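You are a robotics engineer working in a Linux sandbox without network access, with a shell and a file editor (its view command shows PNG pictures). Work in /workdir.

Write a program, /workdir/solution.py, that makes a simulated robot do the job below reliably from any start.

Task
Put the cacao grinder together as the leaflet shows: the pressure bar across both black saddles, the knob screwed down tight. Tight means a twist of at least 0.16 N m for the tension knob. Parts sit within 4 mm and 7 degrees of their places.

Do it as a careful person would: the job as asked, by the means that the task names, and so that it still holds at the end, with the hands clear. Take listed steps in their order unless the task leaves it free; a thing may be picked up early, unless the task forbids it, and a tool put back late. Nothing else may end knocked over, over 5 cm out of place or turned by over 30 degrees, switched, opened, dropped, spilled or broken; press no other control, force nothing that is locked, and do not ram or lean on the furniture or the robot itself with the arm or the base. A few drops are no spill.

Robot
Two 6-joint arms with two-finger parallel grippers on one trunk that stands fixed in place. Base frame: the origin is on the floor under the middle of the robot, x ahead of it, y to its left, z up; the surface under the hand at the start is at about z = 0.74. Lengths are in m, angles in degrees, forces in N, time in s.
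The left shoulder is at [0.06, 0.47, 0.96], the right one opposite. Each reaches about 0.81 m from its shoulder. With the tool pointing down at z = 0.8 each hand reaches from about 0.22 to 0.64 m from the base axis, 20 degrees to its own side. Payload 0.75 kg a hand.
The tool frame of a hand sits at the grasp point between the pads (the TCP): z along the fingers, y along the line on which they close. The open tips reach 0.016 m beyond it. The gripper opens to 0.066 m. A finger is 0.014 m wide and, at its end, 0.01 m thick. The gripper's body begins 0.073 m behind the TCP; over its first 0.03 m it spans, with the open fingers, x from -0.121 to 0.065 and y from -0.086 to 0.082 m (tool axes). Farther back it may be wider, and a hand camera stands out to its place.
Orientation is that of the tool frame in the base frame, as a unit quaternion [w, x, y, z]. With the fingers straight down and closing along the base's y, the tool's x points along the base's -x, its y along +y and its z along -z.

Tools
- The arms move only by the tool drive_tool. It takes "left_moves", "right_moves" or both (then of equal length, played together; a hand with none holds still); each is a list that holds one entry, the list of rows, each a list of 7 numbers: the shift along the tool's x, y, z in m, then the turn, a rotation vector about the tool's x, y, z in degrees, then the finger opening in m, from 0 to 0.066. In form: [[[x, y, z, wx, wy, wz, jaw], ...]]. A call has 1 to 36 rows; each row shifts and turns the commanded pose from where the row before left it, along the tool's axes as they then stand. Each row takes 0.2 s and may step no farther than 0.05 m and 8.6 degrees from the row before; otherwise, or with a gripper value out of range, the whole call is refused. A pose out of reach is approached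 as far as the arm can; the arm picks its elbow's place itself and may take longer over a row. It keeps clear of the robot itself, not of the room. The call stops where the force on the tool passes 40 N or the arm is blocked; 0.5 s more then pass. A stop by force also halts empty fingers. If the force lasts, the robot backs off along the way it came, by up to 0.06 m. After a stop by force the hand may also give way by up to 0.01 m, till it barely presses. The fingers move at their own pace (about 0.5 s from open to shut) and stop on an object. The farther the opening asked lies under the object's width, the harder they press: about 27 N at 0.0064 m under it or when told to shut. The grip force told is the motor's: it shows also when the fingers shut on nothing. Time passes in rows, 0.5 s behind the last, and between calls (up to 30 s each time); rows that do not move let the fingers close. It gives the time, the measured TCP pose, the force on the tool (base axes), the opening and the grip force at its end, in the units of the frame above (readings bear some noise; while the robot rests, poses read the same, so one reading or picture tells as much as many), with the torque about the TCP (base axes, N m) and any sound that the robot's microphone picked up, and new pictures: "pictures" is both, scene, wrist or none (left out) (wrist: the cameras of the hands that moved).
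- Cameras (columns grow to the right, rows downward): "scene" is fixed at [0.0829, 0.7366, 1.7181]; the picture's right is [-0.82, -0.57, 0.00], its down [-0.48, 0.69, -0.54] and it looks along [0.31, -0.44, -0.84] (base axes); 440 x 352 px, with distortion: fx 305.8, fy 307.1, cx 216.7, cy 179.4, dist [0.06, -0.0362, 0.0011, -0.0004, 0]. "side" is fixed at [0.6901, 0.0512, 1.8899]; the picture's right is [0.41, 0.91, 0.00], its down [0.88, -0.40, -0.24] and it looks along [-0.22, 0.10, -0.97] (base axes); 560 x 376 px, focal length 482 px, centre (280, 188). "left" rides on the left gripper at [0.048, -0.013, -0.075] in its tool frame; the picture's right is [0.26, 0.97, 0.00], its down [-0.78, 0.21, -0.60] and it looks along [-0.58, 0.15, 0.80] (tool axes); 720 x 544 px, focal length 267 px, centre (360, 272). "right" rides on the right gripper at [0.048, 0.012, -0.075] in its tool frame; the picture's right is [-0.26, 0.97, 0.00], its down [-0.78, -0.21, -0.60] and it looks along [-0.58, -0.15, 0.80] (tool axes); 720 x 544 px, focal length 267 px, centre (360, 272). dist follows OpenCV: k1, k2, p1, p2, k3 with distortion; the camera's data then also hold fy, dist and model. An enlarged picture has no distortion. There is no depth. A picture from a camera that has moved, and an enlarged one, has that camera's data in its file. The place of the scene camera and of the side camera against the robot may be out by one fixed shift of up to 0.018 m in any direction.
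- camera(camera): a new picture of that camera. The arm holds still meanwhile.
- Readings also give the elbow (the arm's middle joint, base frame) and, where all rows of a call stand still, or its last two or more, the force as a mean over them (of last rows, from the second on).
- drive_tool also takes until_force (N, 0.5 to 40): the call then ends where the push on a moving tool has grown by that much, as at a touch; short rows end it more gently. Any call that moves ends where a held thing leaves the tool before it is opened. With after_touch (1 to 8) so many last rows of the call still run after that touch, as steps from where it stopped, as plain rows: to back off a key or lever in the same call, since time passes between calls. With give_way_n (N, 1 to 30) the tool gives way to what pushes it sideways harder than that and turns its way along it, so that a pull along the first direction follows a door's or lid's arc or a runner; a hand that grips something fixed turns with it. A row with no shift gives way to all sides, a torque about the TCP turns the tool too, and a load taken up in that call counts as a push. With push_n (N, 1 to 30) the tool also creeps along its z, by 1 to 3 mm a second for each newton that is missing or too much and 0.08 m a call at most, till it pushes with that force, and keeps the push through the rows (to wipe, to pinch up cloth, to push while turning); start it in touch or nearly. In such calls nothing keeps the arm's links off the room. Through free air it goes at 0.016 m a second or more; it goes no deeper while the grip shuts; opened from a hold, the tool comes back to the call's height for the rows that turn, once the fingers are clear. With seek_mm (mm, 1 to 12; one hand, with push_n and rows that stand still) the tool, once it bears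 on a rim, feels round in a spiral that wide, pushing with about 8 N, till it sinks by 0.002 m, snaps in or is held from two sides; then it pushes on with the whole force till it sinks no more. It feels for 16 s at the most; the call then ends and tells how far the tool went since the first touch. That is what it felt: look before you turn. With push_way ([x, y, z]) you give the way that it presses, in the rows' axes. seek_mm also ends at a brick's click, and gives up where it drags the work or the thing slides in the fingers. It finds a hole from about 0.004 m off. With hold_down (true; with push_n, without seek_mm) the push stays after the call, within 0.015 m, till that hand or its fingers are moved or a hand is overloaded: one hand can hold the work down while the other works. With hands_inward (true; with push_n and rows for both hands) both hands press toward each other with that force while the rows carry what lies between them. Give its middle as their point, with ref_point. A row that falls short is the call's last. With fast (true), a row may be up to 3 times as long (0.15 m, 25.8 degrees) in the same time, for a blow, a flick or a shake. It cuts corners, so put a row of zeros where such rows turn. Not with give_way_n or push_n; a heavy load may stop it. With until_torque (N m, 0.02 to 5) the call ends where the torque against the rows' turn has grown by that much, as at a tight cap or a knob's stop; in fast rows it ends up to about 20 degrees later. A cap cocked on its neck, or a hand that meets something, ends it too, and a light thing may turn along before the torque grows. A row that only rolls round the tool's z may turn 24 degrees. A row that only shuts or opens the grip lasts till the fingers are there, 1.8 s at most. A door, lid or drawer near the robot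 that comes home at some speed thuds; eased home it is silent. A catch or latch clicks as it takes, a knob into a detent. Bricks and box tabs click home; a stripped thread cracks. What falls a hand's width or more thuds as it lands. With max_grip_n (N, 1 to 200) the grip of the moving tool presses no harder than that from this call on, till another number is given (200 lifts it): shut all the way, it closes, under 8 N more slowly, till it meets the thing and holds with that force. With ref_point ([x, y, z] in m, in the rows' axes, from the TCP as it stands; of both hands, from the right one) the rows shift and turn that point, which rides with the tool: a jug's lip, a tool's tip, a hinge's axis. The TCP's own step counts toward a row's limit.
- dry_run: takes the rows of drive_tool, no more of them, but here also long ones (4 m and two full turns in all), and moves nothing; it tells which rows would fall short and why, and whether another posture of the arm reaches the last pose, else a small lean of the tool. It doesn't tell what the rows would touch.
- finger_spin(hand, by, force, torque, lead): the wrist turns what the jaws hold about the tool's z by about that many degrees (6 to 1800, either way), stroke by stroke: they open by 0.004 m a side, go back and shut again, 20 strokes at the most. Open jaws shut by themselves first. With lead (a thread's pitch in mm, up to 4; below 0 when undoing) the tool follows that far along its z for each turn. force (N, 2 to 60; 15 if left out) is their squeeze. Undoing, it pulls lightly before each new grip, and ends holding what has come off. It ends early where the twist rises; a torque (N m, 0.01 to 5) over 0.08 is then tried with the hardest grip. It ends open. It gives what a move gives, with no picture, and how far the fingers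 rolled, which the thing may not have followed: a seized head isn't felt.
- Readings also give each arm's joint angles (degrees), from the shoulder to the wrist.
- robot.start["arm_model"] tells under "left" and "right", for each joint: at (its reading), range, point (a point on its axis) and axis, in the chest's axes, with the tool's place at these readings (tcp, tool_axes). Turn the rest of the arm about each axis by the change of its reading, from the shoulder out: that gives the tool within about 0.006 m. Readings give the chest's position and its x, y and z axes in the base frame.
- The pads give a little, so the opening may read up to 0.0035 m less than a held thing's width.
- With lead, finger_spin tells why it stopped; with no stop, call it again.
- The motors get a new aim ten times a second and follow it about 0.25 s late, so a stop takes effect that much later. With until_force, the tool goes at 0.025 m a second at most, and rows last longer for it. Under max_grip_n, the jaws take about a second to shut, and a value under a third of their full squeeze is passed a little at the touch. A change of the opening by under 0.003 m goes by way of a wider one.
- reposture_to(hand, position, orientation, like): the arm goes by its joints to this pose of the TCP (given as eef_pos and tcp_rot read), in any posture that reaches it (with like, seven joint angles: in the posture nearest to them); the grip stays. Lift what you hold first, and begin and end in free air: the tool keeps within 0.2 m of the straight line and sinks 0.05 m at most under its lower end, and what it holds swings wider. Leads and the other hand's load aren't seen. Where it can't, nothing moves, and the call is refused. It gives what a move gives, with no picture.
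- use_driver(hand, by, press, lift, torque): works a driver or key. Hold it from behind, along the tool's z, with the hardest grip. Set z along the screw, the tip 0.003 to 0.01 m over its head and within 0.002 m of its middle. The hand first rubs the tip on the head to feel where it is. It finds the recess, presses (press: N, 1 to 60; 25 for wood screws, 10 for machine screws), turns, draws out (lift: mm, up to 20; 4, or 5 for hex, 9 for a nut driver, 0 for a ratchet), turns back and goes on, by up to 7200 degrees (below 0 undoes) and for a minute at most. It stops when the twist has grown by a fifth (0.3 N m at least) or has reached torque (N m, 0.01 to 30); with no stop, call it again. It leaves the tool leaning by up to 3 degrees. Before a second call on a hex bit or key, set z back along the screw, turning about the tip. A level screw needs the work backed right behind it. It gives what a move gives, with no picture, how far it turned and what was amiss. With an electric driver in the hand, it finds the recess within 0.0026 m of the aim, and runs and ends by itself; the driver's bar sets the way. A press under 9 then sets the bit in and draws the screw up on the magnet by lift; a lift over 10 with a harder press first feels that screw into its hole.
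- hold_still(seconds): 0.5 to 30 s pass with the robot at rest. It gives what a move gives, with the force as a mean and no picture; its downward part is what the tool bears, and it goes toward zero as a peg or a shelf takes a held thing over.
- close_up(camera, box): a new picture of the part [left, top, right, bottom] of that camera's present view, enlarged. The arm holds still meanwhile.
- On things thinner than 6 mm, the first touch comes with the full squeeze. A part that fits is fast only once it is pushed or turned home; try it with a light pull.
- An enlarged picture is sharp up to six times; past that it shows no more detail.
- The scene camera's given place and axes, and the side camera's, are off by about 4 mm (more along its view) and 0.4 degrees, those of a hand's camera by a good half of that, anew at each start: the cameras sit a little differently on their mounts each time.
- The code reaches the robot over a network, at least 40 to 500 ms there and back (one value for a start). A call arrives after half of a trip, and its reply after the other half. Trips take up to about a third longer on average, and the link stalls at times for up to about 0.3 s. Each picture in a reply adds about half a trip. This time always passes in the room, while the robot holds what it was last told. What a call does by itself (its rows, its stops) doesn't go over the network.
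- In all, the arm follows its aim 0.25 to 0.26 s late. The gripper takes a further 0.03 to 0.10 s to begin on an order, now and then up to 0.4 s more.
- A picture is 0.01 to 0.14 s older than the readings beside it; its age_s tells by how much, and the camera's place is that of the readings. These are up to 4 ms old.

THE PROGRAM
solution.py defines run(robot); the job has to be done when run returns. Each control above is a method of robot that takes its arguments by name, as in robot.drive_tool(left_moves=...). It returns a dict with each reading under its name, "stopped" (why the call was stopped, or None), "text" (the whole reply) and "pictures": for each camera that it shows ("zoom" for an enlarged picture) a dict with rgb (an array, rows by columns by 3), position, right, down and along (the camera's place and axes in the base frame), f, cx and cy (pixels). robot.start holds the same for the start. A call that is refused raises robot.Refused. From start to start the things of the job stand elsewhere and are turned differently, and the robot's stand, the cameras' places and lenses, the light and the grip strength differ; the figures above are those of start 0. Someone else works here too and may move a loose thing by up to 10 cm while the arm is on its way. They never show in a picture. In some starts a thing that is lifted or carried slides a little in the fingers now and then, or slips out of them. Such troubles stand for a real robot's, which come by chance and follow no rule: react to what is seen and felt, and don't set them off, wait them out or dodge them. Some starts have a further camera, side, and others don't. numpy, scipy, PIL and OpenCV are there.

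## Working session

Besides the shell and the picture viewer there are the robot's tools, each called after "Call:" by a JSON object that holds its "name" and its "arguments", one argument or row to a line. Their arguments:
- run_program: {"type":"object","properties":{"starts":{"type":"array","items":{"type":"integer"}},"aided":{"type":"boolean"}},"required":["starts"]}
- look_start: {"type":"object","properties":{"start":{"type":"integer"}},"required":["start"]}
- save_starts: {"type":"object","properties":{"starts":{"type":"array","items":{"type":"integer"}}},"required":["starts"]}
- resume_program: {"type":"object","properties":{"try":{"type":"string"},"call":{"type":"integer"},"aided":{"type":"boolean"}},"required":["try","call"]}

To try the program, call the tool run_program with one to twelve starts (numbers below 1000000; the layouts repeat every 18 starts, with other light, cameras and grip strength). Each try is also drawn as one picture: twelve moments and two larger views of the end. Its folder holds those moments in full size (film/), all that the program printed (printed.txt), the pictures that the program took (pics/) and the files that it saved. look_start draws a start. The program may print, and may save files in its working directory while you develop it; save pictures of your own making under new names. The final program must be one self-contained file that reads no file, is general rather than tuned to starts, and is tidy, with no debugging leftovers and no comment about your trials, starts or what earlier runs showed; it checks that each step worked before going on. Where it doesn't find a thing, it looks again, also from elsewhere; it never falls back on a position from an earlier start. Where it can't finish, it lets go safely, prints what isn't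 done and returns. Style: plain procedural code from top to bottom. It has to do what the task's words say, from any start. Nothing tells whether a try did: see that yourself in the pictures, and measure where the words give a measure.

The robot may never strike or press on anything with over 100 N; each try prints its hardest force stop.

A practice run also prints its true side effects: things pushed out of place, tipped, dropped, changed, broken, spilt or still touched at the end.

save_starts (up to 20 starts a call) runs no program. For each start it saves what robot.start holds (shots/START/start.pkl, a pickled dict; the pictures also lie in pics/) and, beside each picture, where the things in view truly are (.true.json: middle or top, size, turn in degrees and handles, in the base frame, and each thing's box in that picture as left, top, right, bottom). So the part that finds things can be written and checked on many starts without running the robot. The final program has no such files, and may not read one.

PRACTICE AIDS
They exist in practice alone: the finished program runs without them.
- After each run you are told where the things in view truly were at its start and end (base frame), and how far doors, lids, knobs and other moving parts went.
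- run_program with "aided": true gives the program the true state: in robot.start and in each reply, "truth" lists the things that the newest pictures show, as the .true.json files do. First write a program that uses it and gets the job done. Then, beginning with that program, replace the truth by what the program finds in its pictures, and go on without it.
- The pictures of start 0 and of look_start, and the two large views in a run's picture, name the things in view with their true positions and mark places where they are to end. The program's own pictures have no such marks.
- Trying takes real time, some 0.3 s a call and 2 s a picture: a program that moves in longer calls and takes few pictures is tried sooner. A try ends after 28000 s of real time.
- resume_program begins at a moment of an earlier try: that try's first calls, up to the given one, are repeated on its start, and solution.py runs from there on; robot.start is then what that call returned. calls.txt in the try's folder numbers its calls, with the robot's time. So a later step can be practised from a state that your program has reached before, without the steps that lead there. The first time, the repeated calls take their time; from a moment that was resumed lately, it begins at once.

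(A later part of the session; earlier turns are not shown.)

Call:
{"name": "run_program", "arguments": {
  "starts": [0,4,6,9,17],
  "aided": true
}}

```text
start 0: the program ran to its end; ended at 1359 s after 611 calls; force stops 0; side effects: none; picture: runs/035_start0/film.png
truly, at the start (base frame, m): grinder base middle [0.525, 0.322, 0.858], turned 86.0 degrees; grinder drum middle [0.568, 0.579, 0.79], turned -157.0 degrees; thrust ring middle [0.293, 0.5, 0.758], turned -142.0 degrees; runner cradle middle [0.544, 0.112, 0.783], turned -90.0 degrees; stone runner middle [0.398, 0.536, 0.78], turned 98.0 degrees; runner saddle middle [0.405, -0.085, 0.766], turned 89.0 degrees; drum scraper middle [0.639, -0.08, 0.758], turned -67.0 degrees; spring seat middle [0.296, 0.56, 0.758], turned 144.0 degrees; stone runner middle [0.385, 0.742, 0.78], turned -11.0 degrees; runner saddle middle [0.511, -0.14, 0.759], turned 49.0 degrees; drum scraper middle [0.472, -0.033, 0.759], turned -125.0 degrees; spring seat middle [0.362, -0.011, 0.758], turned 106.0 degrees; pressure bar middle [0.333, 0.17, 0.759], turned -117.0 degrees; pressure spring middle [0.303, 0.394, 0.764], turned -92.0 degrees; tension knob middle [0.294, 0.349, 0.766], turned -111.0 degrees; scraper holder middle [0.554, -0.033, 0.774], turned -90.0 degrees
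truly, at the end (base frame, m): grinder base middle [0.525, 0.322, 0.858], turned 86.0 degrees; grinder drum middle [0.524, 0.322, 0.864], turned 114.0 degrees; thrust ring middle [0.524, 0.321, 0.882], turned 92.0 degrees; runner cradle middle [0.524, 0.322, 0.874], turned 86.0 degrees; stone runner middle [0.528, 0.371, 0.866], turned -94.0 degrees; runner saddle middle [0.527, 0.371, 0.889], turned 86.0 degrees; drum scraper middle [0.586, 0.318, 0.881], turned -4.0 degrees; spring seat middle [0.524, 0.321, 0.95], turned 98.0 degrees; stone runner middle [0.521, 0.27, 0.866], turned -94.0 degrees; runner saddle middle [0.521, 0.27, 0.889], turned 86.0 degrees; drum scraper middle [0.462, 0.326, 0.881], turned -4.0 degrees; spring seat middle [0.524, 0.322, 0.922], turned -87.0 degrees; pressure bar middle [0.524, 0.322, 0.913], turned 88.0 degrees; pressure spring middle [0.526, 0.323, 0.936], turned 141.0 degrees; tension knob middle [0.524, 0.322, 0.967], turned -153.0 degrees; runner rest middle [0.355, 0.627, 0.759], turned -90.0 degrees
The grinder is put together and its knob is tight.

start 4: the program ran to its end; ended at 1397 s after 629 calls; force stops 1, the hardest at 40 N; side effects: none; picture: runs/035_start4/film.png
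truly, at the start (base frame, m): grinder base middle [0.51, 0.234, 0.858], turned -90.0 degrees; grinder drum middle [0.588, 0.492, 0.79], turned 82.0 degrees; thrust ring middle [0.354, 0.41, 0.758], turned 140.0 degrees; runner cradle middle [0.546, 0.019, 0.783], turned -90.0 degrees; stone runner middle [0.313, 0.63, 0.78], turned -13.0 degrees; runner saddle middle [0.416, 0.043, 0.773], turned -90.0 degrees; drum scraper middle [0.364, 0.036, 0.759], turned 46.0 degrees; spring seat middle [0.291, 0.483, 0.758], turned 113.0 degrees; stone runner middle [0.399, 0.632, 0.78], turned -84.0 degrees; runner saddle middle [0.621, -0.138, 0.773], turned 79.0 degrees; drum scraper middle [0.491, -0.135, 0.759], turned 179.0 degrees; spring seat middle [0.331, 0.301, 0.758], turned -114.0 degrees; pressure bar middle [0.366, -0.071, 0.759], turned -127.0 degrees; pressure spring middle [0.301, 0.542, 0.764], turned 137.0 degrees; tension knob middle [0.298, 0.188, 0.766], turned -77.0 degrees; scraper holder middle [0.556, -0.126, 0.774], turned -90.0 degrees
truly, at the end (base frame, m): grinder base middle [0.51, 0.234, 0.858], turned -90.0 degrees; grinder drum middle [0.511, 0.233, 0.864], turned 41.0 degrees; thrust ring middle [0.511, 0.233, 0.882], turned 54.0 degrees; runner cradle middle [0.511, 0.234, 0.874], turned -88.0 degrees; stone runner middle [0.514, 0.181, 0.866], turned 92.0 degrees; runner saddle middle [0.514, 0.183, 0.889], turned -88.0 degrees; drum scraper middle [0.573, 0.236, 0.881], turned 3.0 degrees; spring seat middle [0.511, 0.233, 0.95], turned 83.0 degrees; stone runner middle [0.508, 0.285, 0.866], turned 93.0 degrees; runner saddle middle [0.509, 0.288, 0.889], turned 92.0 degrees; drum scraper middle [0.448, 0.231, 0.881], turned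 2.0 degrees; spring seat middle [0.511, 0.234, 0.922], turned -3.0 degrees; pressure bar middle [0.511, 0.233, 0.913], turned -90.0 degrees; pressure spring middle [0.51, 0.235, 0.936], turned 95.0 degrees; tension knob middle [0.511, 0.234, 0.967], turned 88.0 degrees; runner rest middle [0.355, 0.533, 0.759], turned -90.0 degrees
The grinder is put together and its knob is tight.

start 6: the program ran to its end; ended at 1626 s after 662 calls; force stops 0; side effects: none; picture: runs/035_start6/film.png
truly, at the start (base frame, m): grinder base middle [0.511, 0.293, 0.858], turned -89.0 degrees; grinder drum middle [0.527, 0.528, 0.79], turned -89.0 degrees; thrust ring middle [0.429, 0.082, 0.758], turned -163.0 degrees; runner cradle middle [0.55, 0.079, 0.783], turned -89.0 degrees; stone runner middle [0.385, 0.696, 0.78], turned 129.0 degrees; runner saddle middle [0.39, -0.106, 0.773], turned 12.0 degrees; drum scraper middle [0.68, -0.115, 0.75], turned -23.0 degrees; spring seat middle [0.292, 0.326, 0.758], turned 85.0 degrees; stone runner middle [0.364, 0.479, 0.78], turned 27.0 degrees; runner saddle middle [0.422, 0.016, 0.773], turned -89.0 degrees; drum scraper middle [0.315, 0.035, 0.759], turned 14.0 degrees; spring seat middle [0.454, -0.084, 0.758], turned -84.0 degrees; pressure bar middle [0.362, 0.02, 0.759], turned -89.0 degrees; pressure spring middle [0.353, 0.189, 0.764], turned 125.0 degrees; tension knob middle [0.345, 0.139, 0.766], turned 152.0 degrees; green cutting board middle [0.471, 0.292, 0.747], turned -89.0 degrees
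truly, at the end (base frame, m): grinder base middle [0.511, 0.293, 0.858], turned -89.0 degrees; grinder drum middle [0.512, 0.293, 0.864], turned -74.0 degrees; thrust ring middle [0.512, 0.292, 0.882], turned 125.0 degrees; runner cradle middle [0.511, 0.292, 0.874], turned -89.0 degrees; stone runner middle [0.509, 0.345, 0.866], turned -89.0 degrees; runner saddle middle [0.513, 0.24, 0.889], turned -88.0 degrees; drum scraper middle [0.449, 0.291, 0.881], turned 1.0 degrees; spring seat middle [0.511, 0.292, 0.922], turned -140.0 degrees; stone runner middle [0.512, 0.241, 0.866], turned -89.0 degrees; runner saddle middle [0.51, 0.345, 0.889], turned -88.0 degrees; drum scraper middle [0.574, 0.294, 0.881], turned 1.0 degrees; spring seat middle [0.512, 0.293, 0.95], turned -163.0 degrees; pressure bar middle [0.512, 0.293, 0.913], turned -90.0 degrees; pressure spring middle [0.512, 0.292, 0.936], turned -151.0 degrees; tension knob middle [0.511, 0.293, 0.967], turned 150.0 degrees; runner rest middle [0.351, 0.59, 0.759], turned -89.0 degrees
The grinder is put together and its knob is tight.

start 9: the program ran to its end; ended at 574 s after 231 calls; force stops 2, the hardest at 40 N; side effects: none; picture: runs/035_start9/film.png
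truly, at the start (base frame, m): grinder base middle [0.519, 0.179, 0.858], turned -90.0 degrees; grinder drum middle [0.57, 0.393, 0.79], turned 91.0 degrees; thrust ring middle [0.334, 0.276, 0.758], turned 126.0 degrees; runner cradle middle [0.554, -0.036, 0.783], turned -90.0 degrees; stone runner middle [0.348, 0.577, 0.78], turned -62.0 degrees; runner saddle middle [0.543, -0.273, 0.759], turned -178.0 degrees; drum scraper middle [0.418, -0.103, 0.759], turned 30.0 degrees; spring seat middle [0.35, 0.343, 0.758], turned 78.0 degrees; stone runner middle [0.317, 0.414, 0.78], turned 106.0 degrees; runner saddle middle [0.472, -0.156, 0.773], turned -90.0 degrees; drum scraper middle [0.624, -0.256, 0.754], turned 134.0 degrees; spring seat middle [0.307, 0.031, 0.758], turned 141.0 degrees; pressure bar middle [0.353, -0.08, 0.759], turned -108.0 degrees; pressure spring middle [0.421, 0.461, 0.764], turned -123.0 degrees; tension knob middle [0.43, -0.011, 0.766], turned -165.0 degrees; green cutting board middle [0.479, 0.179, 0.747], turned -90.0 degrees
truly, at the end (base frame, m): grinder base middle [0.519, 0.179, 0.858], turned -90.0 degrees; grinder drum middle [0.519, 0.179, 0.864], turned 25.0 degrees; thrust ring middle [0.334, 0.276, 0.758], turned 126.0 degrees; runner cradle middle [0.554, -0.036, 0.783], turned -90.0 degrees; stone runner middle [0.348, 0.577, 0.78], turned -62.0 degrees; runner saddle middle [0.543, -0.273, 0.759], turned -178.0 degrees; drum scraper middle [0.418, -0.103, 0.759], turned 30.0 degrees; spring seat middle [0.35, 0.343, 0.758], turned 78.0 degrees; stone runner middle [0.317, 0.414, 0.78], turned 106.0 degrees; runner saddle middle [0.472, -0.156, 0.773], turned -90.0 degrees; drum scraper middle [0.624, -0.256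, 0.754], turned 134.0 degrees; spring seat middle [0.307, 0.031, 0.758], turned 141.0 degrees; pressure bar middle [0.353, -0.08, 0.759], turned -108.0 degrees; pressure spring middle [0.421, 0.461, 0.764], turned -123.0 degrees; tension knob middle [0.43, -0.011, 0.766], turned -165.0 degrees; runner rest middle [0.365, 0.48, 0.759], turned -90.0 degrees
Not done: these parts are not fitted: drum, ring, cradle, runner, runner, saddle, saddle, scraper, scraper, bar, seat, spring, seat, knob

start 17: the program ran to its end; ended at 593 s after 233 calls; force stops 1, the hardest at 40 N; side effects: none; picture: runs/035_start17/film.png
truly, at the start (base frame, m): grinder base middle [0.511, 0.16, 0.858], turned -90.0 degrees; grinder drum middle [0.557, 0.395, 0.79], turned -162.0 degrees; thrust ring middle [0.366, 0.174, 0.758], turned -54.0 degrees; runner cradle middle [0.581, -0.069, 0.783], turned -5.0 degrees; stone runner middle [0.386, 0.561, 0.78], turned -87.0 degrees; runner saddle middle [0.414, 0.012, 0.773], turned 101.0 degrees; drum scraper middle [0.594, -0.263, 0.779], turned -177.0 degrees; spring seat middle [0.297, 0.015, 0.758], turned -180.0 degrees; stone runner middle [0.356, 0.42, 0.784], turned -90.0 degrees; runner saddle middle [0.468, -0.088, 0.773], turned -101.0 degrees; drum scraper middle [0.336, -0.208, 0.764], turned -34.0 degrees; spring seat middle [0.37, 0.06, 0.758], turned -111.0 degrees; pressure bar middle [0.357, -0.11, 0.759], turned -90.0 degrees; pressure spring middle [0.334, 0.361, 0.764], turned -127.0 degrees; tension knob middle [0.465, -0.238, 0.766], turned -118.0 degrees; scraper holder middle [0.557, -0.199, 0.774], turned -90.0 degrees
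truly, at the end (base frame, m): grinder base middle [0.511, 0.16, 0.858], turned -90.0 degrees; grinder drum middle [0.512, 0.161, 0.864], turned 139.0 degrees; thrust ring middle [0.366, 0.174, 0.758], turned -54.0 degrees; runner cradle middle [0.581, -0.069, 0.783], turned -5.0 degrees; stone runner middle [0.386, 0.561, 0.78], turned -87.0 degrees; runner saddle middle [0.414, 0.012, 0.773], turned 101.0 degrees; drum scraper middle [0.594, -0.263, 0.779], turned -177.0 degrees; spring seat middle [0.297, 0.015, 0.758], turned -180.0 degrees; stone runner middle [0.356, 0.42, 0.784], turned -90.0 degrees; runner saddle middle [0.468, -0.088, 0.773], turned -101.0 degrees; drum scraper middle [0.336, -0.208, 0.764], turned -34.0 degrees; spring seat middle [0.37, 0.06, 0.758], turned -111.0 degrees; pressure bar middle [0.357, -0.11, 0.759], turned -90.0 degrees; pressure spring middle [0.334, 0.361, 0.764], turned -127.0 degrees; tension knob middle [0.465, -0.238, 0.766], turned -118.0 degrees; runner rest middle [0.356, 0.46, 0.759], turned -90.0 degrees
Not done: these parts are not fitted: drum, ring, cradle, runner, runner, saddle, saddle, scraper, scraper, bar, seat, spring, seat, knob
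```

```bash
cd /workdir; cat > dev/brief.sh <<'E'
#!/bin/bash
# usage: brief.sh RUN ; only the noteworthy lines
for d in $(ls -d /workdir/runs/$1*); do echo "== $d done=$(grep -c 'DONE.*seated' $d/log.txt) relays=$(grep -c 'PLAN.*relay' $d/log.txt) felt=$(grep -c felt $d/log.txt)"; grep -v "torque grew" $d/log.txt | grep -E -A0 "TROUBLE|GAVE|EXCEPTION|Error|STOPPED|SOUND|END|SCREW|LAY DOWN|BIG AGAIN|PULL|INSPECT|missing \['|DONE [a-z]+  +(\[|$)" | grep -v "^--" | cut -c1-${2:-150}; done
E
chmod +x dev/brief.sh; dev/brief.sh 035
```

```text
== /workdir/runs/035_start0 done=14 relays=2 felt=1
[83 151] INSPECT [ 516. -145.  740.] ['saddle'] -> [('saddle', array([ 516., -145.,  759.]), np.float64(0.63))]
[218 462] LAY DOWN
[227 489] TROUBLE runner askew in the hand  [398, 50, 780, 7, -178.0]
[302 646] DONE saddle   [311, 50, 773, 0, -91.0]
[375 797] DONE scraper   [429, 111, 759, 85, -60.0]
[476 1024] STOPPED drive_tool stopped in row 2 (left hand): it sank and bears again, or is held from two sides; the commanded pose is now the measured
[610 1348] SCREW None [  0.2  -1.2 201.2] [ -0.2   3.2 173.7]
[611 1358] END cpu 279 rss 543
== /workdir/runs/035_start17 done=0 relays=0 felt=2
[83 136] INSPECT [ 339. -208.  754.] ['scraper'] -> [('scraper', array([ 339., -209.,  761.]), np.float64(0.72))]
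[90 152] INSPECT [388. 562. 754.] ['runner'] -> [('runner', array([389., 562., 780.]), np.float64(0.4))]
[97 168] INSPECT [ 360. -110.  754.] ['bar'] -> [('bar', array([ 359., -110.,  759.]), np.float64(0.65))]
[119 247] STOPPED drive_tool stopped in row 2 (left hand): it sank and bears again, or is held from two sides; the commanded pose is now the measured 
[132 281] LAY DOWN
[133 287] STOPPED drive_tool stopped in row 22 (left hand): the force on the tool passed its limit at 40 N (the readings are from after the stop); the
[144 303] BIG AGAIN drum False [-0.  0. -0.] [ 0. -0.  0.]
[144 303] TROUBLE drum not carried  [512, 161, 864, 0, 139.0]
[152 329] BIG AGAIN drum False [ 0.  0. -0.] [-0.  0. -0.]
[152 329] TROUBLE drum not there  [512, 161, 864, 0, 139.0]
[160 355] BIG AGAIN drum False [ 0.  0. -0.] [-0.  0. -0.]
[160 355] TROUBLE drum not there  [512, 161, 864, 0, 139.0]
[168 384] BIG AGAIN drum False [ 0.  0. -0.] [-0.  0. -0.]
[168 384] TROUBLE drum not there  [512, 161, 864, 0, 139.0]
[176 408] BIG AGAIN drum False [ 0.  0. -0.] [-0.  0. -0.]
[176 408] TROUBLE drum not there  [512, 161, 864, 0, 139.0]
[184 432] BIG AGAIN drum False [ 0.  0. -0.] [-0.  0. -0.]
[184 432] TROUBLE drum not there  [512, 161, 864, 0, 139.0]
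[192 457] BIG AGAIN drum False [ 0.  0. -0.] [-0.  0. -0.]
[192 457] TROUBLE drum not there  [512, 161, 864, 0, 139.0]
[200 486] BIG AGAIN drum False [ 0.  0. -0.] [-0.  0. -0.]
[200 486] TROUBLE drum not there  [512, 161, 864, 0, 139.0]
[208 511] BIG AGAIN drum False [ 0.  0. -0.] [-0.  0. -0.]
[208 511] TROUBLE drum not there  [512, 161, 864, 0, 139.0]
[216 535] BIG AGAIN drum False [ 0.  0. -0.] [-0.  0. -0.]
[216 535] TROUBLE drum not there  [512, 161, 864, 0, 139.0]
[224 561] BIG AGAIN drum False [ 0.  0. -0.] [-0.  0. -0.]
[224 561] TROUBLE drum not there  [512, 161, 864, 0, 139.0]
[232 586] BIG AGAIN drum False [ 0.  0. -0.] [-0.  0. -0.]
[232 586] TROUBLE drum not there  [512, 161, 864, 0, 139.0]
[232 586] GAVE UP drum
[233 593] END cpu 435 rss 623
== /workdir/runs/035_start4 done=14 relays=3 felt=4
[83 145] INSPECT [403. 629. 754.] ['runner'] -> [('runner', array([402., 630., 780.]), np.float64(0.41))]
[89 155] INSPECT [315. 627. 754.] ['runner'] -> [('runner', array([316., 627., 780.]), np.float64(0.45))]
[98 206] STOPPED drive_tool stopped in row 18 (left hand): the held thing left the tool; the commanded pose is now the measured one
[106 218] BIG AGAIN drum True [  -1.    -8.8 -148.2] [-2.   1.9  4.2]
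[106 218] TROUBLE drum slipped  [592, 494, 790, 0, 112.0]
[209 482] STOPPED drive_tool stopped in row 2 (left hand): it sank and bears again, or is held from two sides; the commanded pose is now the measured 
[221 517] STOPPED drive_tool stopped in row 2 (left hand): the force on the tool passed its limit at 40 N (the readings are from after the stop); the 
[295 663] DONE saddle   [462, 33, 773, 0, 120.0]
[340 760] DONE scraper   [507, 543, 759, 85, 30.0]
[386 857] DONE scraper   [337, 9, 759, 85, 160.0]
[437 958] STOPPED drive_tool stopped in row 2 (left hand): it sank and bears again, or is held from two sides; the commanded pose is now the measured 
[628 1390] SCREW None [ -0.5   0.9 201.2] [ -0.8  -2.4 160.2]
[629 1397] END cpu 362 rss 567
== /workdir/runs/035_start6 done=14 relays=3 felt=5
[83 168] INSPECT [ 685. -113.  740.] ['scraper'] -> [('scraper', array([ 685., -113.,  751.]), np.float64(0.71))]
[90 186] INSPECT [368. 480. 754.] ['runner'] -> [('runner', array([369., 481., 780.]), np.float64(0.51))]
[96 204] INSPECT [434.  83. 754.] ['ring'] -> [('ring', array([435.,  84., 758.]), np.float64(0.55))]
[103 223] INSPECT [ 396. -106.  754.] ['saddle'] -> []
[109 242] INSPECT [ 416. -104.  754.] ['saddle'] -> [('saddle', array([ 395., -106.,  773.]), np.float64(0.58))]
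[199 486] STOPPED drive_tool stopped in row 2 (left hand): it sank and bears again, or is held from two sides; the commanded pose is now the measured 
[208 509] STOPPED drive_tool stopped in row 2 (left hand): it sank and bears again, or is held from two sides; the commanded pose is now the measured 
[272 667] STOPPED drive_tool stopped in row 2 (left hand): it sank and bears again, or is held from two sides; the commanded pose is now the measured 
[321 782] DONE saddle   [321, -91, 773, 0, -90.0]
[367 889] DONE scraper   [530, 618, 759, 85, 0.0]
[414 1007] DONE scraper   [464, 93, 759, 85, -60.0]
[545 1301] STOPPED drive_tool stopped in row 2 (left hand): it sank and bears again, or is held from two sides; the commanded pose is now the measured
[661 1618] SCREW None [ -1.1  -0.8 200.4] [ -0.1   6.2 148.8]
[662 1625] END cpu 333 rss 501
== /workdir/runs/035_start9 done=0 relays=0 felt=2
[83 125] INSPECT [345. 577. 754.] ['runner'] -> [('runner', array([346., 577., 780.]), np.float64(0.42))]
[90 139] INSPECT [ 623. -257.  740.] ['scraper'] -> [('scraper', array([ 622., -257.,  754.]), np.float64(0.79))]
[129 254] STOPPED drive_tool stopped in row 6 (left hand): the force on the tool passed its limit at 40 N (the readings are from after the stop); the 
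[131 257] STOPPED drive_tool stopped in row 2 (left hand): the force on the tool passed its limit at 40 N (the readings are from after the stop); the 
[132 258] LAY DOWN
[142 273] BIG AGAIN drum False [0. 0. 0.] [-0. -0. -0.]
[142 273] TROUBLE drum not carried  [519, 179, 864, 0, 25.0]
[150 304] BIG AGAIN drum False [ 0. -0.  0.] [ 0. -0.  0.]
[150 304] TROUBLE drum not there  [519, 179, 864, 0, 25.0]
[158 332] BIG AGAIN drum False [ 0. -0.  0.] [ 0. -0.  0.]
[158 332] TROUBLE drum not there  [519, 179, 864, 0, 25.0]
[166 365] BIG AGAIN drum False [ 0. -0.  0.] [ 0. -0.  0.]
[166 365] TROUBLE drum not there  [519, 179, 864, 0, 25.0]
[174 392] BIG AGAIN drum False [ 0. -0.  0.] [ 0. -0.  0.]
[174 392] TROUBLE drum not there  [519, 179, 864, 0, 25.0]
[182 414] BIG AGAIN drum False [ 0. -0.  0.] [ 0. -0.  0.]
[182 414] TROUBLE drum not there  [519, 179, 864, 0, 25.0]
[190 439] BIG AGAIN drum False [ 0. -0.  0.] [ 0. -0.  0.]
[190 439] TROUBLE drum not there  [519, 179, 864, 0, 25.0]
[198 468] BIG AGAIN drum False [ 0. -0.  0.] [ 0. -0.  0.]
[198 468] TROUBLE drum not there  [519, 179, 864, 0, 25.0]
[206 492] BIG AGAIN drum False [ 0. -0.  0.] [ 0. -0.  0.]
[206 492] TROUBLE drum not there  [519, 179, 864, 0, 25.0]
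[214 516] BIG AGAIN drum False [ 0. -0.  0.] [ 0. -0.  0.]
[214 516] TROUBLE drum not there  [519, 179, 864, 0, 25.0]
[222 540] BIG AGAIN drum False [ 0. -0.  0.] [ 0. -0.  0.]
[222 540] TROUBLE drum not there  [519, 179, 864, 0, 25.0]
[230 568] BIG AGAIN drum False [ 0. -0.  0.] [ 0. -0.  0.]
[230 568] TROUBLE drum not there  [519, 179, 864, 0, 25.0]
[230 568] GAVE UP drum
[231 574] END cpu 373 rss 527
```

View /workdir/runs/035_start0/film.png

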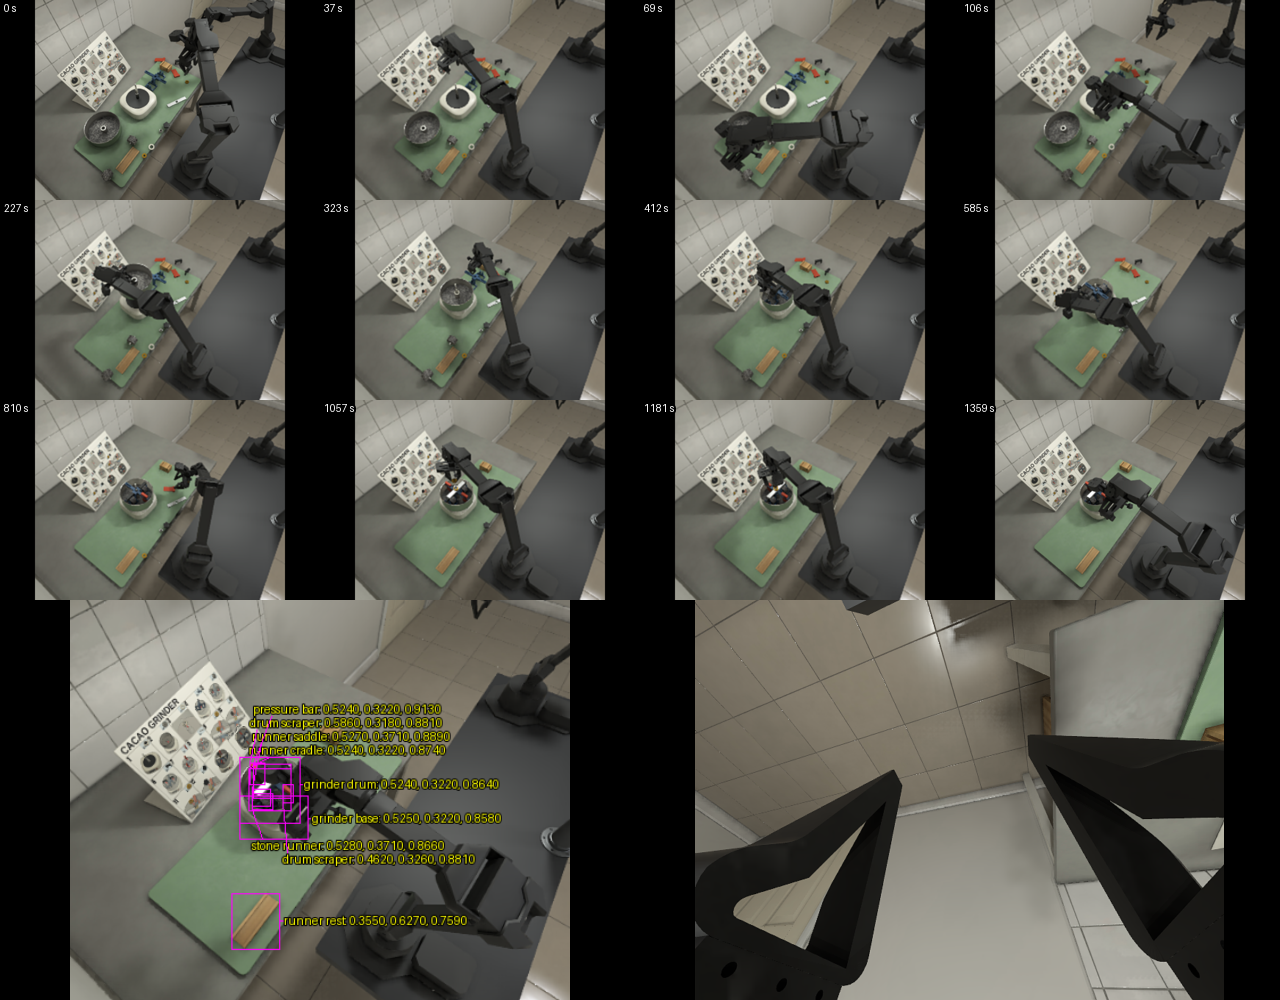

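```bash
cd /workdir; for s in 9 17; do sed -n '/PLAN drum/,/LAY DOWN/p' runs/035_start$s/log.txt | sed '/LAY DOWN/q' | cut -c1-200; echo; done
```

```text
[90 139] PLAN drum left 2.4 final tilt -30 -30 w 32 from [567. 392. 790.] to [517. 179. 868.] cpu 176
[91 175]   travel right True [ 2.9  0.5 -0. ] [ 0.  -0.1  0.1] q [  0. -22. 104.   0.  97.   0.]
[92 179]   travel left True [-0.1 -1.3  5.9] [ 0.2 -0.4 -0.5] q [ -1.  30.  89.  32.  53. -87.]
[93 179]   lying drum [ 0.4  0.1 -0.1] [ 0.   0.  -0.7] vs flat [-0.  -0.  -0.1] [-0. -0. -0.] 0.74
[94 181]    vert z 824.5 [-1.3 -1.3  0.9] F [1.9, 1.3, 3.0] w 41.1 lag [-0.1 -0.1 -0.   0.5 -0.1 -0.4]
[95 182]   settle [-1.3 -1.3  0.9] -> [-1.3 -0.7  0.4] [0.3 0.2 0.1] 1
[96 184]    vert z 809.5 [-0.1 -1.7 -0.3] F [2.3, 0.4, 4.1] w 41.1 lag [-0.  -0.3  0.1  0.4 -0.1 -0.4]
[100 188]   settle [-0.1 -1.7  0.7] -> [-0.6  0.1  0.7] [ 0.4  0.4 -0.1] 4
[101 190]   jaw 0 31.8 33.1
[101 190]  pick None
[104 199]   refit drum [0.  0.5 0.9] [ 0.6 -0.1 -0. ] 0.84
[104 199]   hold change (tool axes) [-0.1 -0.2 -1. ] [ 0.1  0.6 -0.1] True
[105 199]   carrier base [ 0. -0. -0.] [ 0.  0. -0.] False
[105 199]  over None
[106 202]    vert z 1021.3 [ 2.  -1.  -5.5] F [20.9, -9.1, -4.3] w 31.8 lag [-0.  -4.  -0.3  1.2 -0.1 -0.2]
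[109 206]   settle [ 2.  -1.  -5.5] -> [1.  0.1 2.7] [ 0.2 -0.1 -0.1] 3
[110 208]    vert z 1015.0 [ 1.2 -0.6  1.6] F [-4.4, 1.8, -9.8] w 31.8 lag [ 0.  -2.   0.1  1.2 -0.2 -0.2]
[111 209]    vert z 1006.8 [ 1.2 -0.4  3.1] F [-7.0, 2.1, -9.4] w 31.8 lag [ 0.1 -2.2  0.7  1.1 -0.7 -0.4]
[112 211]    vert z 999.0 [ 0.8 -0.1  2.8] F [2.9, -0.4, -5.4] w 31.8 lag [ 0.1 -1.8 -0.   1.1 -0.3 -0.3]
[113 212]    vert z 990.4 [ 0.6 -0.2  3.6] F [0.9, -1.0, -5.7] w 31.8 lag [ 0.1 -1.8  0.   1.  -0.4 -0.3]
[114 213]    vert z 982.0 [ 0.1 -0.2  2.9] F [-4.3, 0.7, -7.3] w 31.8 lag [ 0.1 -1.4 -0.8  1.   0.2 -0. ]
[115 214]    vert z 972.9 [ 0.1 -0.4  8.1] F [7.7, -3.3, -7.1] w 31.8 lag [ 0.  -2.8  0.3  1.1 -0.7 -0.3]
[115 214]   lower [ 0.6 -0.7 94.7 -0.4 -0.6 -0. ] F [7.7, -3.3, -7.1]
[117 232]   felt [-1.4  0.  21.1 -0.9 -0.7 -0. ] w 31.8
[120 242]   refit drum [0.3 0.6 0. ] [ 1.1 -0.7  0. ] 0.77
[120 242]   hold change (tool axes) [ 0.5 -0.1 -0.3] [-0.   1.3 -0. ] True
[121 242]   carrier base [ 0. -0. -0.] [ 0.  0. -0.] False
[121 242]  over None
[122 244]    vert z 1021.2 [-1.7 -0.4  9.5] F [-16.7, 7.6, -16.5] w 31.8 lag [-0.1 -2.3 -0.4  1.1 -0.2 -0.6]
[124 246]   settle [-1.  -0.6  9.5] -> [ 0.  -0.1  0.8] [ 0.2 -0.2 -0. ] 2
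[125 247]    vert z 1013.0 [-0.5  0.1  1.2] F [5.0, -1.7, -6.2] w 31.8 lag [ 0.  -1.7 -1.   1.1  0.3 -0.1]
[126 249]    vert z 1004.6 [-2.1 -1.3 -1.5] F [6.7, -2.7, -4.6] w 31.8 lag [-0.1 -1.7 -1.3  1.   0.3 -0. ]
[127 251]    vert z 994.6 [-1.5 -1.   2.9] F [-20.1, 7.0, -14.9] w 31.8 lag [ 0.1 -1.6 -1.1  1.   0.2 -0.1]
[128 252]    vert z 987.2 [-1.1 -1.2  1.4] F [-13.6, 6.5, -11.8] w 31.8 lag [ 0.  -2.1  0.1  1.  -0.2 -0.4]
[129 254] STOPPED drive_tool stopped in row 6 (left hand): the force on the tool passed its limit at 40 N (the readings are from after the stop); the commanded pose is now the measured one
[130 255]    vert z 978.4 [ -0.8  -0.2 -26.2] F [-5.3, 2.5, -15.7] w 31.8 lag [-0.1 -3.4 -1.6  1.5  0.7  0.5]
[130 255]   lower [-2.3  0.8 66.   1.5  2.3 -0. ] F [-5.3, 2.5, -15.7]
[131 257] STOPPED drive_tool stopped in row 2 (left hand): the force on the tool passed its limit at 40 N (the readings are from after the stop); the commanded pose is now the measured one
[132 258]   felt [-2.6  0.5 44.   1.4  3.1 -0. ] w 31.8
[132 258]  over not carried
[132 258] LAY DOWN

[97 168] PLAN drum left 2.5 final tilt 45 45 w 32 from [559. 395. 790.] to [514. 161. 868.] cpu 265
[98 202]   travel right True [ 2.4  0.7 -3. ] [ 0.1  0.4 -0. ] q [  0. -21. 105.   0.  97.   0.]
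[99 208]   travel left True [-2.2  0.2  4.7] [ 0.2 -0.5 -0.3] q [-8. 30. 98. 57. 54. 73.]
[100 208]   lying drum [ 1.3 -0.2  1.2] [-0.   0.  -1.5] vs flat [0.  0.  1.2] [ 0. -0. -0.] 0.65
[101 211]    vert z 819.8 [-3.1  0.5 -0.2] F [-9.0, -1.9, 4.4] w 41.0 lag [-0.  -0.1 -0.4  0.9 -0.4 -0.5]
[102 212]   settle [-3.1  0.5 -0.2] -> [0.1 0.9 0.9] [-0.1 -0.3  0.2] 1
[103 214]    vert z 804.8 [-2.3  1.  -2. ] F [-8.2, -1.3, 4.8] w 41.0 lag [ 0.  -0.3 -0.4  0.7 -0.4 -0. ]
[105 216]   settle [-2.3  1.  -1. ] -> [-0.7 -0.1  0.1] [-0.3 -0.2 -0. ] 2
[106 217]   jaw 0 31.7 32.6
[106 217]  pick None
[109 227]   refit drum [-0.1 -0.3 -0.6] [-0.2  0.1 -0.1] 0.69
[109 227]   hold change (tool axes) [-0.2 -0.1  0.6] [-0.   0.2  0.1] True
[110 227]   carrier base [0. 0. 0.] [-0. -0.  0.] False
[110 227]  over None
[111 229]    vert z 1016.3 [ 0.8 -1.2  3.4] F [-1.6, -0.6, -6.6] w 31.7 lag [-0.1 -1.6 -0.2  1.3 -0.1 -0.1]
[114 233]   settle [ 1.3 -1.7  3.4] -> [-1.6  1.  -4.2] [0.4 0.5 0.3] 3
[115 235]    vert z 1003.1 [ 0.  -0.  -1.2] F [11.8, -4.0, -8.8] w 31.7 lag [-0.1 -3.4 -0.3  1.5 -0.2 -0.3]
[116 237]    vert z 993.5 [-0.2 -0.2 -1.1] F [-1.3, 0.4, -13.4] w 31.7 lag [-0.1 -3.4 -0.4  1.6 -0.2 -0.1]
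[117 239]    vert z 984.2 [-0.6  0.1 -0.7] F [-18.3, 6.2, -12.7] w 31.7 lag [-0.1 -1.8 -0.4  1.6 -0.2 -0. ]
[118 240]    vert z 975.3 [-0.6 -0.   3.2] F [-2.8, 1.2, -6.5] w 31.7 lag [-0.1 -1.7  0.   1.6 -0.5 -0.4]
[118 240]   lower [-0.6 -0.1 97.2 -0.1  0.  -0. ] F [-2.8, 1.2, -6.5]
[119 247] STOPPED drive_tool stopped in row 2 (left hand): it sank and bears again, or is held from two sides; the commanded pose is now the measured one
[120 248]   felt [-1.5  1.3 38.6  0.3  0.2 -0. ] w 31.7
[123 257]   refit drum [-0.  -0.  -0.2] [ 0.1 -0.   0.1] 0.7
[123 257]   hold change (tool axes) [-0.1 -0.   0.2] [ 0.  -0.1 -0.1] True
[124 257]   carrier base [0. 0. 0.] [-0. -0.  0.] False
[124 257]  over None
[125 260]    vert z 1016.5 [ 0.3  1.  -3.1] F [8.5, -2.6, -5.0] w 31.7 lag [ 0.1 -1.7 -1.3  1.4  0.2  0.1]
[128 263]   settle [ 0.   0.9 -3.1] -> [-0.2  0.3 -1.3] [-0.3  0.6  0.2] 3
[129 266]    vert z 1006.2 [ 0.   1.1 -1.6] F [-13.4, 3.8, -11.5] w 31.7 lag [ 0.  -1.6 -1.4  1.5  0.5  0.1]
[130 267]    vert z 996.4 [-0.4  1.5  4.7] F [2.8, -2.1, -6.4] w 31.7 lag [ 0.1 -1.2 -1.2  1.3  0.2 -0. ]
[130 267]   lower [ -0.2   1.2 119.6  -0.3  -0.1  -0. ] F [2.8, -2.1, -6.4]
[132 281]   felt [-1.3  1.5 37.3 -0.2 -0.1 -0. ] w 31.7
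[132 281]  over not carried
[132 281] LAY DOWN
```

```bash
cd /workdir; sed -n '/PLAN drum/,/PLAN ring/p' runs/035_start4/log.txt | cut -c1-170 | head -60; echo ....; sed -n '/^\[2[0-9][0-9] .*PLAN saddle/,/PLAN scraper/p' runs/035_start4/log.txt | grep -v "  vert\|jaw\|travel" | cut -c1-150 | head -50
```

```text
[89 155] PLAN drum left 2.5 final tilt -30 -30 w 32 from [591. 488. 790.] to [512. 229. 868.] cpu 212
[90 191]   travel left True [0.6 0.8 4.4] [-0.  -0.   0.2] q [  9.  29.  91. -40.  45.  71.]
[91 191]   lying drum [0.4 0.5 0.8] [ 0.   0.  -1.1] vs flat [0.  0.  0.8] [ 0. -0. -0.] 0.69
[92 194]    vert z 825.3 [-1.5 -0.  -0.6] F [-0.9, 0.5, 4.3] w 41.0 lag [-0.1 -0.5  0.5 -0.6 -0.9  0.5]
[93 195]   settle [-1.5 -0.  -0.6] -> [-0.1 -0.6 -0.7] [-0.1 -0.1  0. ] 1
[94 197]    vert z 810.3 [ 0.9 -0.5 -0.2] F [3.5, -1.0, 3.3] w 41.0 lag [-0.  -0.6  0.4 -0.2 -0.4 -0.1]
[96 200]   settle [ 0.9 -0.5  0.8] -> [ 0.2  0.1 -0. ] [-0.3 -0.1 -0.2] 2
[97 201]   jaw 0 31.4 33.1
[97 201]  pick None
[98 206] STOPPED drive_tool stopped in row 18 (left hand): the held thing left the tool; the commanded pose is now the measured one
[99 207]  over slipped
[100 208]   jaw 40.5 40.0 0.1
[101 213]   travel left True [ 2.   0.9 -4.1] [ 0.4  0.2 -0.1] q [ -5.  18.  72.   2.  77. 140.]
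[103 213]   look_at [594. 497. 814.] 120 2
[104 218]   travel left True [-2.1  1.9  4. ] [-0.  -0.6  0.5] q [ 14.  38.  39. -23. 104.  96.]
[106 218]   look_at [594. 497. 814.] 120 2
[106 218] BIG AGAIN drum True [  -1.    -8.8 -148.2] [-2.   1.9  4.2]
[106 218] TROUBLE drum slipped  [592, 494, 790, 0, 112.0]
[106 218] PLAN drum left 2.6 final tilt 45 45 w 32 from [594. 489. 790.] to [512. 229. 868.] cpu 234
[107 241]   travel left True [ 0.4 -0.1 -3.2] [ 0.2  0.1 -0. ] q [-15.  32.  96.  52.  46.  74.]
[108 241]   lying drum [1.6 0.6 1.4] [ 0.1 -0.  -1.7] vs flat [-0.   0.   1.1] [-0. -0.  0.] 0.62
[109 244]    vert z 819.8 [ 0.1  0.7 -0.4] F [-0.8, 0.7, 3.8] w 41.0 lag [-0.  -0.4 -0.2  0.2 -0.3 -0.1]
[109 244]   settle [ 0.1  0.7 -0.4] -> [ 0.1  0.7 -0.4] [0.2 0.1 0.3] 0
[110 246]    vert z 804.8 [0.1 0.5 0.1] F [-1.2, 0.3, 2.7] w 41.0 lag [-0.  -0.3 -0.2 -0.1 -0.   0.1]
[113 249]   settle [0.1 0.5 1.1] -> [ 0.2  0.3 -0.4] [ 0.6 -0.1  0.4] 3
[114 250]   jaw 0 31.8 32.9
[114 250]  pick None
[117 260]   refit drum [ 0.7  0.5 -4.6] [ 0.4 -0.  -0. ] 0.58
[117 260]   refit drum [ 0.5  0.6 -5.4] [ 1.7 -0.1  0. ] 0.64
[117 260]   hold change (tool axes) [-4.3 -0.1  3.5] [-0.6 -1.5 -0.6] True
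[118 260]   carrier base [0. 0. 0.] [-0. -0.  0.] False
[118 260]  over None
[119 263]    vert z 1020.5 [-0.5  0.8 -0.3] F [4.6, -1.9, -5.9] w 31.7 lag [-0.1 -1.3 -0.8  1.4  0.6 -0. ]
[122 267]   settle [-0.2  1.1 -0.2] -> [-0.5 -0.3 -0.1] [ 0.  -0.2  0.1] 3
[123 269]    vert z 1011.5 [ 0.8 -1.1  3.1] F [6.4, 0.0, -4.7] w 31.7 lag [-0.1 -1.4 -0.3  1.4  0.3 -0.1]
[124 270]    vert z 1004.0 [ 1.  -0.2  2.5] F [-7.9, 2.5, -9.7] w 31.7 lag [ 0.  -1.7 -0.1  1.2  0.  -0.6]
[125 273]    vert z 995.5 [ 0.3  0.8 -2.5] F [2.1, -0.2, -12.9] w 31.7 lag [-0.  -3.3 -0.4  1.4 -0.  -0.2]
[126 275]    vert z 984.2 [ 1.   0.2 -0.9] F [1.6, -0.5, -10.7] w 31.7 lag [-0.  -3.4 -0.1  1.2 -0.1 -0.2]
[127 278]    vert z 974.9 [ 0.8  0.6 -2.8] F [10.7, -1.8, -6.2] w 31.7 lag [-0.  -1.9 -0.6  1.3  0.3  0. ]
[128 280]    vert z 964.8 [0.7 0.6 3.1] F [2.6, 0.1, -2.5] w 31.7 lag [ 0.  -1.7  0.1  1.1 -0.3 -0.5]
[128 280]   lower [ 0.8  0.7 82.3  0.1 -0.2 -0. ] F [2.6, 0.1, -2.5]
[130 296]   felt [ 0.5  0.6  2.   0.5  0.3 -0. ] w 31.3
[131 298]   jaw 40.5 40.5 0.0
[132 301]    vert z 1056.3 [-0.4  0.8  1.2] F [-23.5, 7.0, -7.7] w 40.5 lag [-0.  -0.9  0.3  0.2 -0.4 -0.5]
[133 302]   jaw 66.0 65.9 0.1
[134 302]   refit drum [ 0.3 -1.   0.9] [ 0.1 -0.2  0. ] 0.76
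[134 302] DONE drum  seated [511, 233, 864, 0, 41.0]
[134 302] CHECKPOINT 134 {'step': 1}
[134 302] PLAN ring left 0.7 final tilt 0 0 w 32 from [355. 406. 758.] to [512. 229. 888.] cpu 240
....
[251 572] PLAN saddle left 0.4 final tilt 0 0 w 16 from [417.  38. 773.] to [515. 178. 889.] cpu 275
[253 584]   lying saddle [ 0.6  0.  -0.7] [ 0. -0.  0.] vs flat [ 0.   0.  -0.7] [0. 0. 0.] 0.69
[254 586]   settle [0.3 0.4 3. ] -> [0.3 0.4 3. ] [-0.2 -0.2  0.2] 0
[259 593]   settle [ 1.  -0.2  4.6] -> [ 0.2  0.2 -0.9] [-0.3 -0.3  0. ] 4
[261 596]  pick None
[263 601]   refit saddle [-0.1  0.1  0.4] [-0.7 -0.1  0. ] 0.61
[263 601]   refit saddle [-0.1  0.1  0.4] [-0.7 -0.1  0. ] 0.61
[263 601]   refit saddle [ 0.1 -1.5  1.2] [-4.9 -0.6  0.9] 0.51
[263 601]   refit saddle [ 0.2 -0.9 -2.7] [ 1.  -0.5 -0.4] 0.59
[263 601]   refit saddle [ 0.1 -4.2  1.6] [-7.8 -0.8  1.4] 0.45
[263 601]   refit saddle [ 0.   0.9 -0.5] [-1.4 -0.5 -0.5] 0.53
[263 601]   refit saddle [ 0.1 -4.9  0.7] [ 2.7 -1.   2.5] 0.23
[263 601]   refit saddle [0.  1.  0.4] [ 1.6 -0.8 -0.6] 0.52
[263 601]   hold change (tool axes) [ 0.2 -0.1 -0.4] [-0.  -0.7 -0. ] True
[264 601]   carrier cradle [-0.1 -0.1  0. ] [-0.1 -0.  -0.2] True
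[264 601]  over None
[268 610]   settle [2.1 0.7 9.3] -> [ 0.5 -0.1 -3.7] [ 0.2 -0.2  0.1] 3
[272 617]   lower [-0.2  0.9  2.   0.1  0.1  0.1] F [8.4, -6.0, 1.8]
[276 622]   refit saddle [-0.4  0.8 -1.8] [2.3 0.3 0.3] 0.77
[276 622] DONE saddle  seated [513, 183, 889, 1, -87.0]
[276 622] CHECKPOINT 276 {'step': 6}
[276 622] PLAN saddle right 7.7 relay tilt 30 30 w 53 from [ 621. -144.  773.] to [461.  28. 773.] cpu 284
[279 638]   lying saddle [-0.6 -0.7 -1.4] [-0.  -0.   0.5] vs flat [-0.   0.  -1.4] [ 0.  0. -0.] 0.96
[280 640]   settle [ 1.4 -0.5 -0.1] -> [ 1.4 -0.5 -0.1] [-0.2 -0.1  0.1] 0
[285 647]   settle [1.6 0.4 1.2] -> [-0.9 -0.2 -1.1] [ 0.2  0.8 -0.1] 4
[287 651]  pick None
[289 655]   refit saddle [0.3 0.1 0.9] [-0.2  0.1  0.1] 0.96
[289 655]   hold change (tool axes) [ 0.7  0.  -0.6] [-0.1 -0.2 -0.1] True
[289 655]  over None
[291 658]   lower [ 1.4 -1.  -0.3  0.1  0.  -0.1] F [-10.2, -16.2, 1.9]
[295 663]   lying saddle [ 1.5 -1.2 -1.1] [-0.   0.  -0.1] vs flat [ 0.  -0.  -1.1] [ 0. -0. -0.] 0.96
[295 663] DONE saddle   [462, 33, 773, 0, 120.0]
[295 663] PLAN saddle left 0.7 final tilt -7 -7 w 16 from [463.  27. 773.] to [510. 279. 890.] cpu 286
[298 678]   lying saddle [ 0.8  1.1 -0.5] [0.  0.  0.2] vs flat [-0.  -0.  -0.5] [ 0. -0. -0.] 0.63
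[299 680]   settle [-0.8  0.5  2.3] -> [-0.8  0.5  2.3] [-0.2 -0.2  0.2] 0
[304 687]   settle [0.6 0.  5.4] -> [-1.6  2.5 -4. ] [-0.2 -0.2 -0. ] 4
[306 690]  pick None
[308 696]   refit saddle [-0.  -0.1 -0.4] [-0.8 -0.3 -0. ] 0.67
[308 696]   hold change (tool axes) [ 0.  -0.1  0.4] [-0.3 -0.8  0.1] True
[309 696]   carrier cradle [ 0.3 -0.1  0. ] [ 0.1 -0.   0.3] True
[309 696]  over None
[313 703]   settle [0.4 1.3 0.9] -> [-0.8 -0.9  0.3] [-0.  -0.  -0.2] 3
[317 708]   lower [ 0.4  1.8  1.1  0.2 -0.   0.3] F [3.9, -1.2, 4.5]
[321 713]   refit saddle [ 0.9  3.1 -1.6] [ 1.3  2.5 -0.1] 0.55
[321 713] DONE saddle  seated [509, 288, 889, 4, 93.0]
[321 713] CHECKPOINT 321 {'step': 7}
[321 713] PLAN scraper left 8.2 relay tilt -4 -4 w 42 from [364.  32. 759.] to [507. 538. 759.] cpu 299
```

```bash
cd /workdir; for s in 0 4 6; do echo == $s; grep -B1 "DONE.*seated" runs/035_start$s/log.txt | grep "refit" | cut -c1-100; done; echo; sed -n '/^\[2[01][0-9] .*PLAN runner/,/TROUBLE/p' runs/035_start0/log.txt | grep -v "  vert" | cut -c1-170 | head -24
```

```text
== 0
[122 256]   refit drum [-0.2 -0.7  1.8] [-0.4 -0.2 -0. ] 0.88
[150 314]   refit ring [ 0.3 -1.2  0. ] [-0.2 -0.2  0. ] 0.89
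[179 376]   refit cradle [ 0.3 -0.2 -0.5] [ 0.2  0.1 -0.5] 0.67
[205 432]   refit runner [ 0.2  0.3 -0.2] [ 1.1 -0.  -0.5] 0.55
[256 542]   refit runner [ 1.  -0.7 -1.5] [ 1.2  0.3 -0.4] 0.56
[281 596]   refit saddle [ 1.2 -0.9 -0.8] [ 0.4  3.6 -0.6] 0.8
[324 693]   refit saddle [-0.7  0.1 -1.8] [ 0.7 -3.1  0.2] 0.8
[354 751]   refit scraper [ 0.2 -0.8 -2.1] [-0.8 -0.5  0.3] 0.88
[405 864]   refit scraper [-0.6 -0.4 -0.8] [-0.4 -0.  -0. ] 0.86
[431 915]   refit bar [ 0.2 -0.2 -0.9] [0.7 1.  2.6] 0.71
[457 970]   refit seat [ 1.  -0.  -0.3] [ 0.3 -0.6  0. ] 0.91
[481 1031]   refit spring [ 2.4  0.7 -2.4] [-0.3 -0.8 -0.2] 0.68
[503 1074]   refit seat [ 0.5 -1.1 -0.1] [0.2 0.4 0. ] 0.92
== 4
[134 302]   refit drum [ 0.3 -1.   0.9] [ 0.1 -0.2  0. ] 0.76
[163 368]   refit ring [-0.8  0.4  0.9] [-0.1 -0.1 -0.1] 0.91
[192 424]   refit cradle [-0.1  0.3 -0.6] [ 0.2  0.3 -0.8] 0.64
[226 523]   refit runner [ 2.9 -1.3 -1. ] [ 1.5 -0.3  1.5] 0.52
[251 572]   refit runner [-0.2  2.2  0. ] [-0.3  0.5  0.3] 0.59
[276 622]   refit saddle [-0.4  0.8 -1.8] [2.3 0.3 0.3] 0.77
[321 713]   refit saddle [ 0.9  3.1 -1.6] [ 1.3  2.5 -0.1] 0.55
[369 814]   refit scraper [-0.5 -0.5 -1.1] [-0.9  0.2  0.4] 0.84
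[415 911]   refit scraper [ 0.5 -0.6 -0.6] [-1.6 -1.6  0.3] 0.8
[442 965]   refit bar [-0.3 -0.4 -1.1] [1.1 1.9 1. ] 0.63
[469 1023]   refit seat [ 0.6 -0.1 -0.5] [0.3 2.5 0.2] 0.89
[493 1068]   refit spring [-0.7  1.1 -1.7] [-0.3  3.6 -0. ] 0.62
[516 1111]   refit seat [ 0.7 -0.6  0.1] [-0.3  2.4  0.1] 0.91
== 6
[148 351]   refit drum [-0.1 -0.7  0.9] [ 0.2  0.3 -0. ] 0.74
[177 423]   refit ring [-0.2 -0.5 -0.2] [ 0.2  0.6 -0.1] 0.9
[223 548]   refit cradle [-0.1 -0.1 -0.4] [0.3 0.5 0.2] 0.67
[249 608]   refit runner [-0.9 -2.3 -0.9] [ 0.5  0.5 -0.5] 0.52
[277 674]   refit runner [ 1.8  1.6 -1.4] [-0.9  0.7 -1. ] 0.61
[300 730]   refit saddle [ 0.3  1.1 -2.1] [-0.3  2.2  0. ] 0.83
[348 839]   refit saddle [ 1.5 -0.  -0.2] [1.7 0.6 0.4] 0.82
[392 942]   refit scraper [-0.7 -0.5 -1.6] [-1.   0.5  0.5] 0.85
[445 1074]   refit scraper [-0.2 -0.9 -1.8] [-0.6  0.1 -0. ] 0.85
[474 1129]   refit bar [-0.1  0.3  0.4] [-1.2  1.  -1.8] 0.64
[503 1195]   refit seat [ 0.1 -0.1 -0.1] [0.3 0.5 0. ] 0.89
[523 1239]   refit spring [-0.1 -1.   0.2] [-0.3 -2.7  0.2] 0.62
[550 1308]   refit seat [-0.   0.2 -1.2] [-1.2  1.9 -0.2] 0.85

[205 432] PLAN runner left 0.5 final tilt -6 0 w 52 from [395. 739. 780.] to [528. 267. 867.] cpu 188
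[206 440]   travel left True [ 0.9 -0.9  0.2] [ 0.  -0.1 -0.5] q [-37.  21. 103.  -5.  52. -43.]
[207 440]   lying runner [1.  0.8 0.5] [ 2.9 -0.6  1.9] vs flat [-0.  -0.   0.4] [ 0. -0.  0.] 0.56
[208 443]   settle [-0.1  0.   1.1] -> [-0.1  0.   1.1] [ 0.   0.1 -0.1] 0
[213 450]   settle [0.4 0.  1.5] -> [ 0.  -0.5 -0.7] [-0.2  0.3 -0.1] 4
[214 451]   jaw 0 51.1 26.9
[215 453]  pick None
[216 462]   travel left True [-0.6 -0.9  2.6] [-0.2 -0.4 -0. ] q [ 23.  32.  67.   0.  82. 113.]
[217 462]   refit runner [ 0.1 -2.2 -2.7] [-2.   0.1  0.3] 0.35
[217 462]   refit runner [-0.2  0.6 -3. ] [ 2.9 -0.2  0.5] 0.39
[217 462]   refit runner [ 0.2 -2.3 -3.4] [-0.3  0.2  0.9] 0.31
[217 462]   refit runner [-0.   1.  -2.4] [-0.3  0.1 -0.5] 0.44
[217 462]   refit runner [-0.1  0.3 -1.2] [-1.6 -0.5 -1.4] 0.29
[217 462]   refit runner [-0.   2.3  0.5] [-4.6  0.6 -0.6] 0.4
[217 462]   refit runner [ 0.3 -0.6 -0.9] [-4.8 -0.2 -0.7] 0.29
[217 462]   refit runner [0.2 4.3 1.1] [-12.6   1.6  -1.4] 0.37
[217 462]   hold change (tool axes) [-1.   0.1  2.4] [ -0.  -11.7   0.5] True
[218 462]   carrier cradle [-0.5 -0.   0.3] [-0.3 -0.  -0.2] True
[218 462]  over askew in the hand
[218 462] LAY DOWN
[220 480]   travel left True [1.1 0.2 2.6] [-0.2 -0.3  0.3] q [  54.   42.   75.  -12.   57. -114.]
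[221 480]   refit runner [-0.1  0.1 -0.6] [ 0.1 -1.3 -0.7] 0.45
[221 480]   refit runner [-0.   0.2 -0.3] [ 0.1 -2.1 -1.2] 0.49
[221 480]   hold change (tool axes) [ 0.  -0.2  0.3] [-0.2  2.1  1.2] True
```

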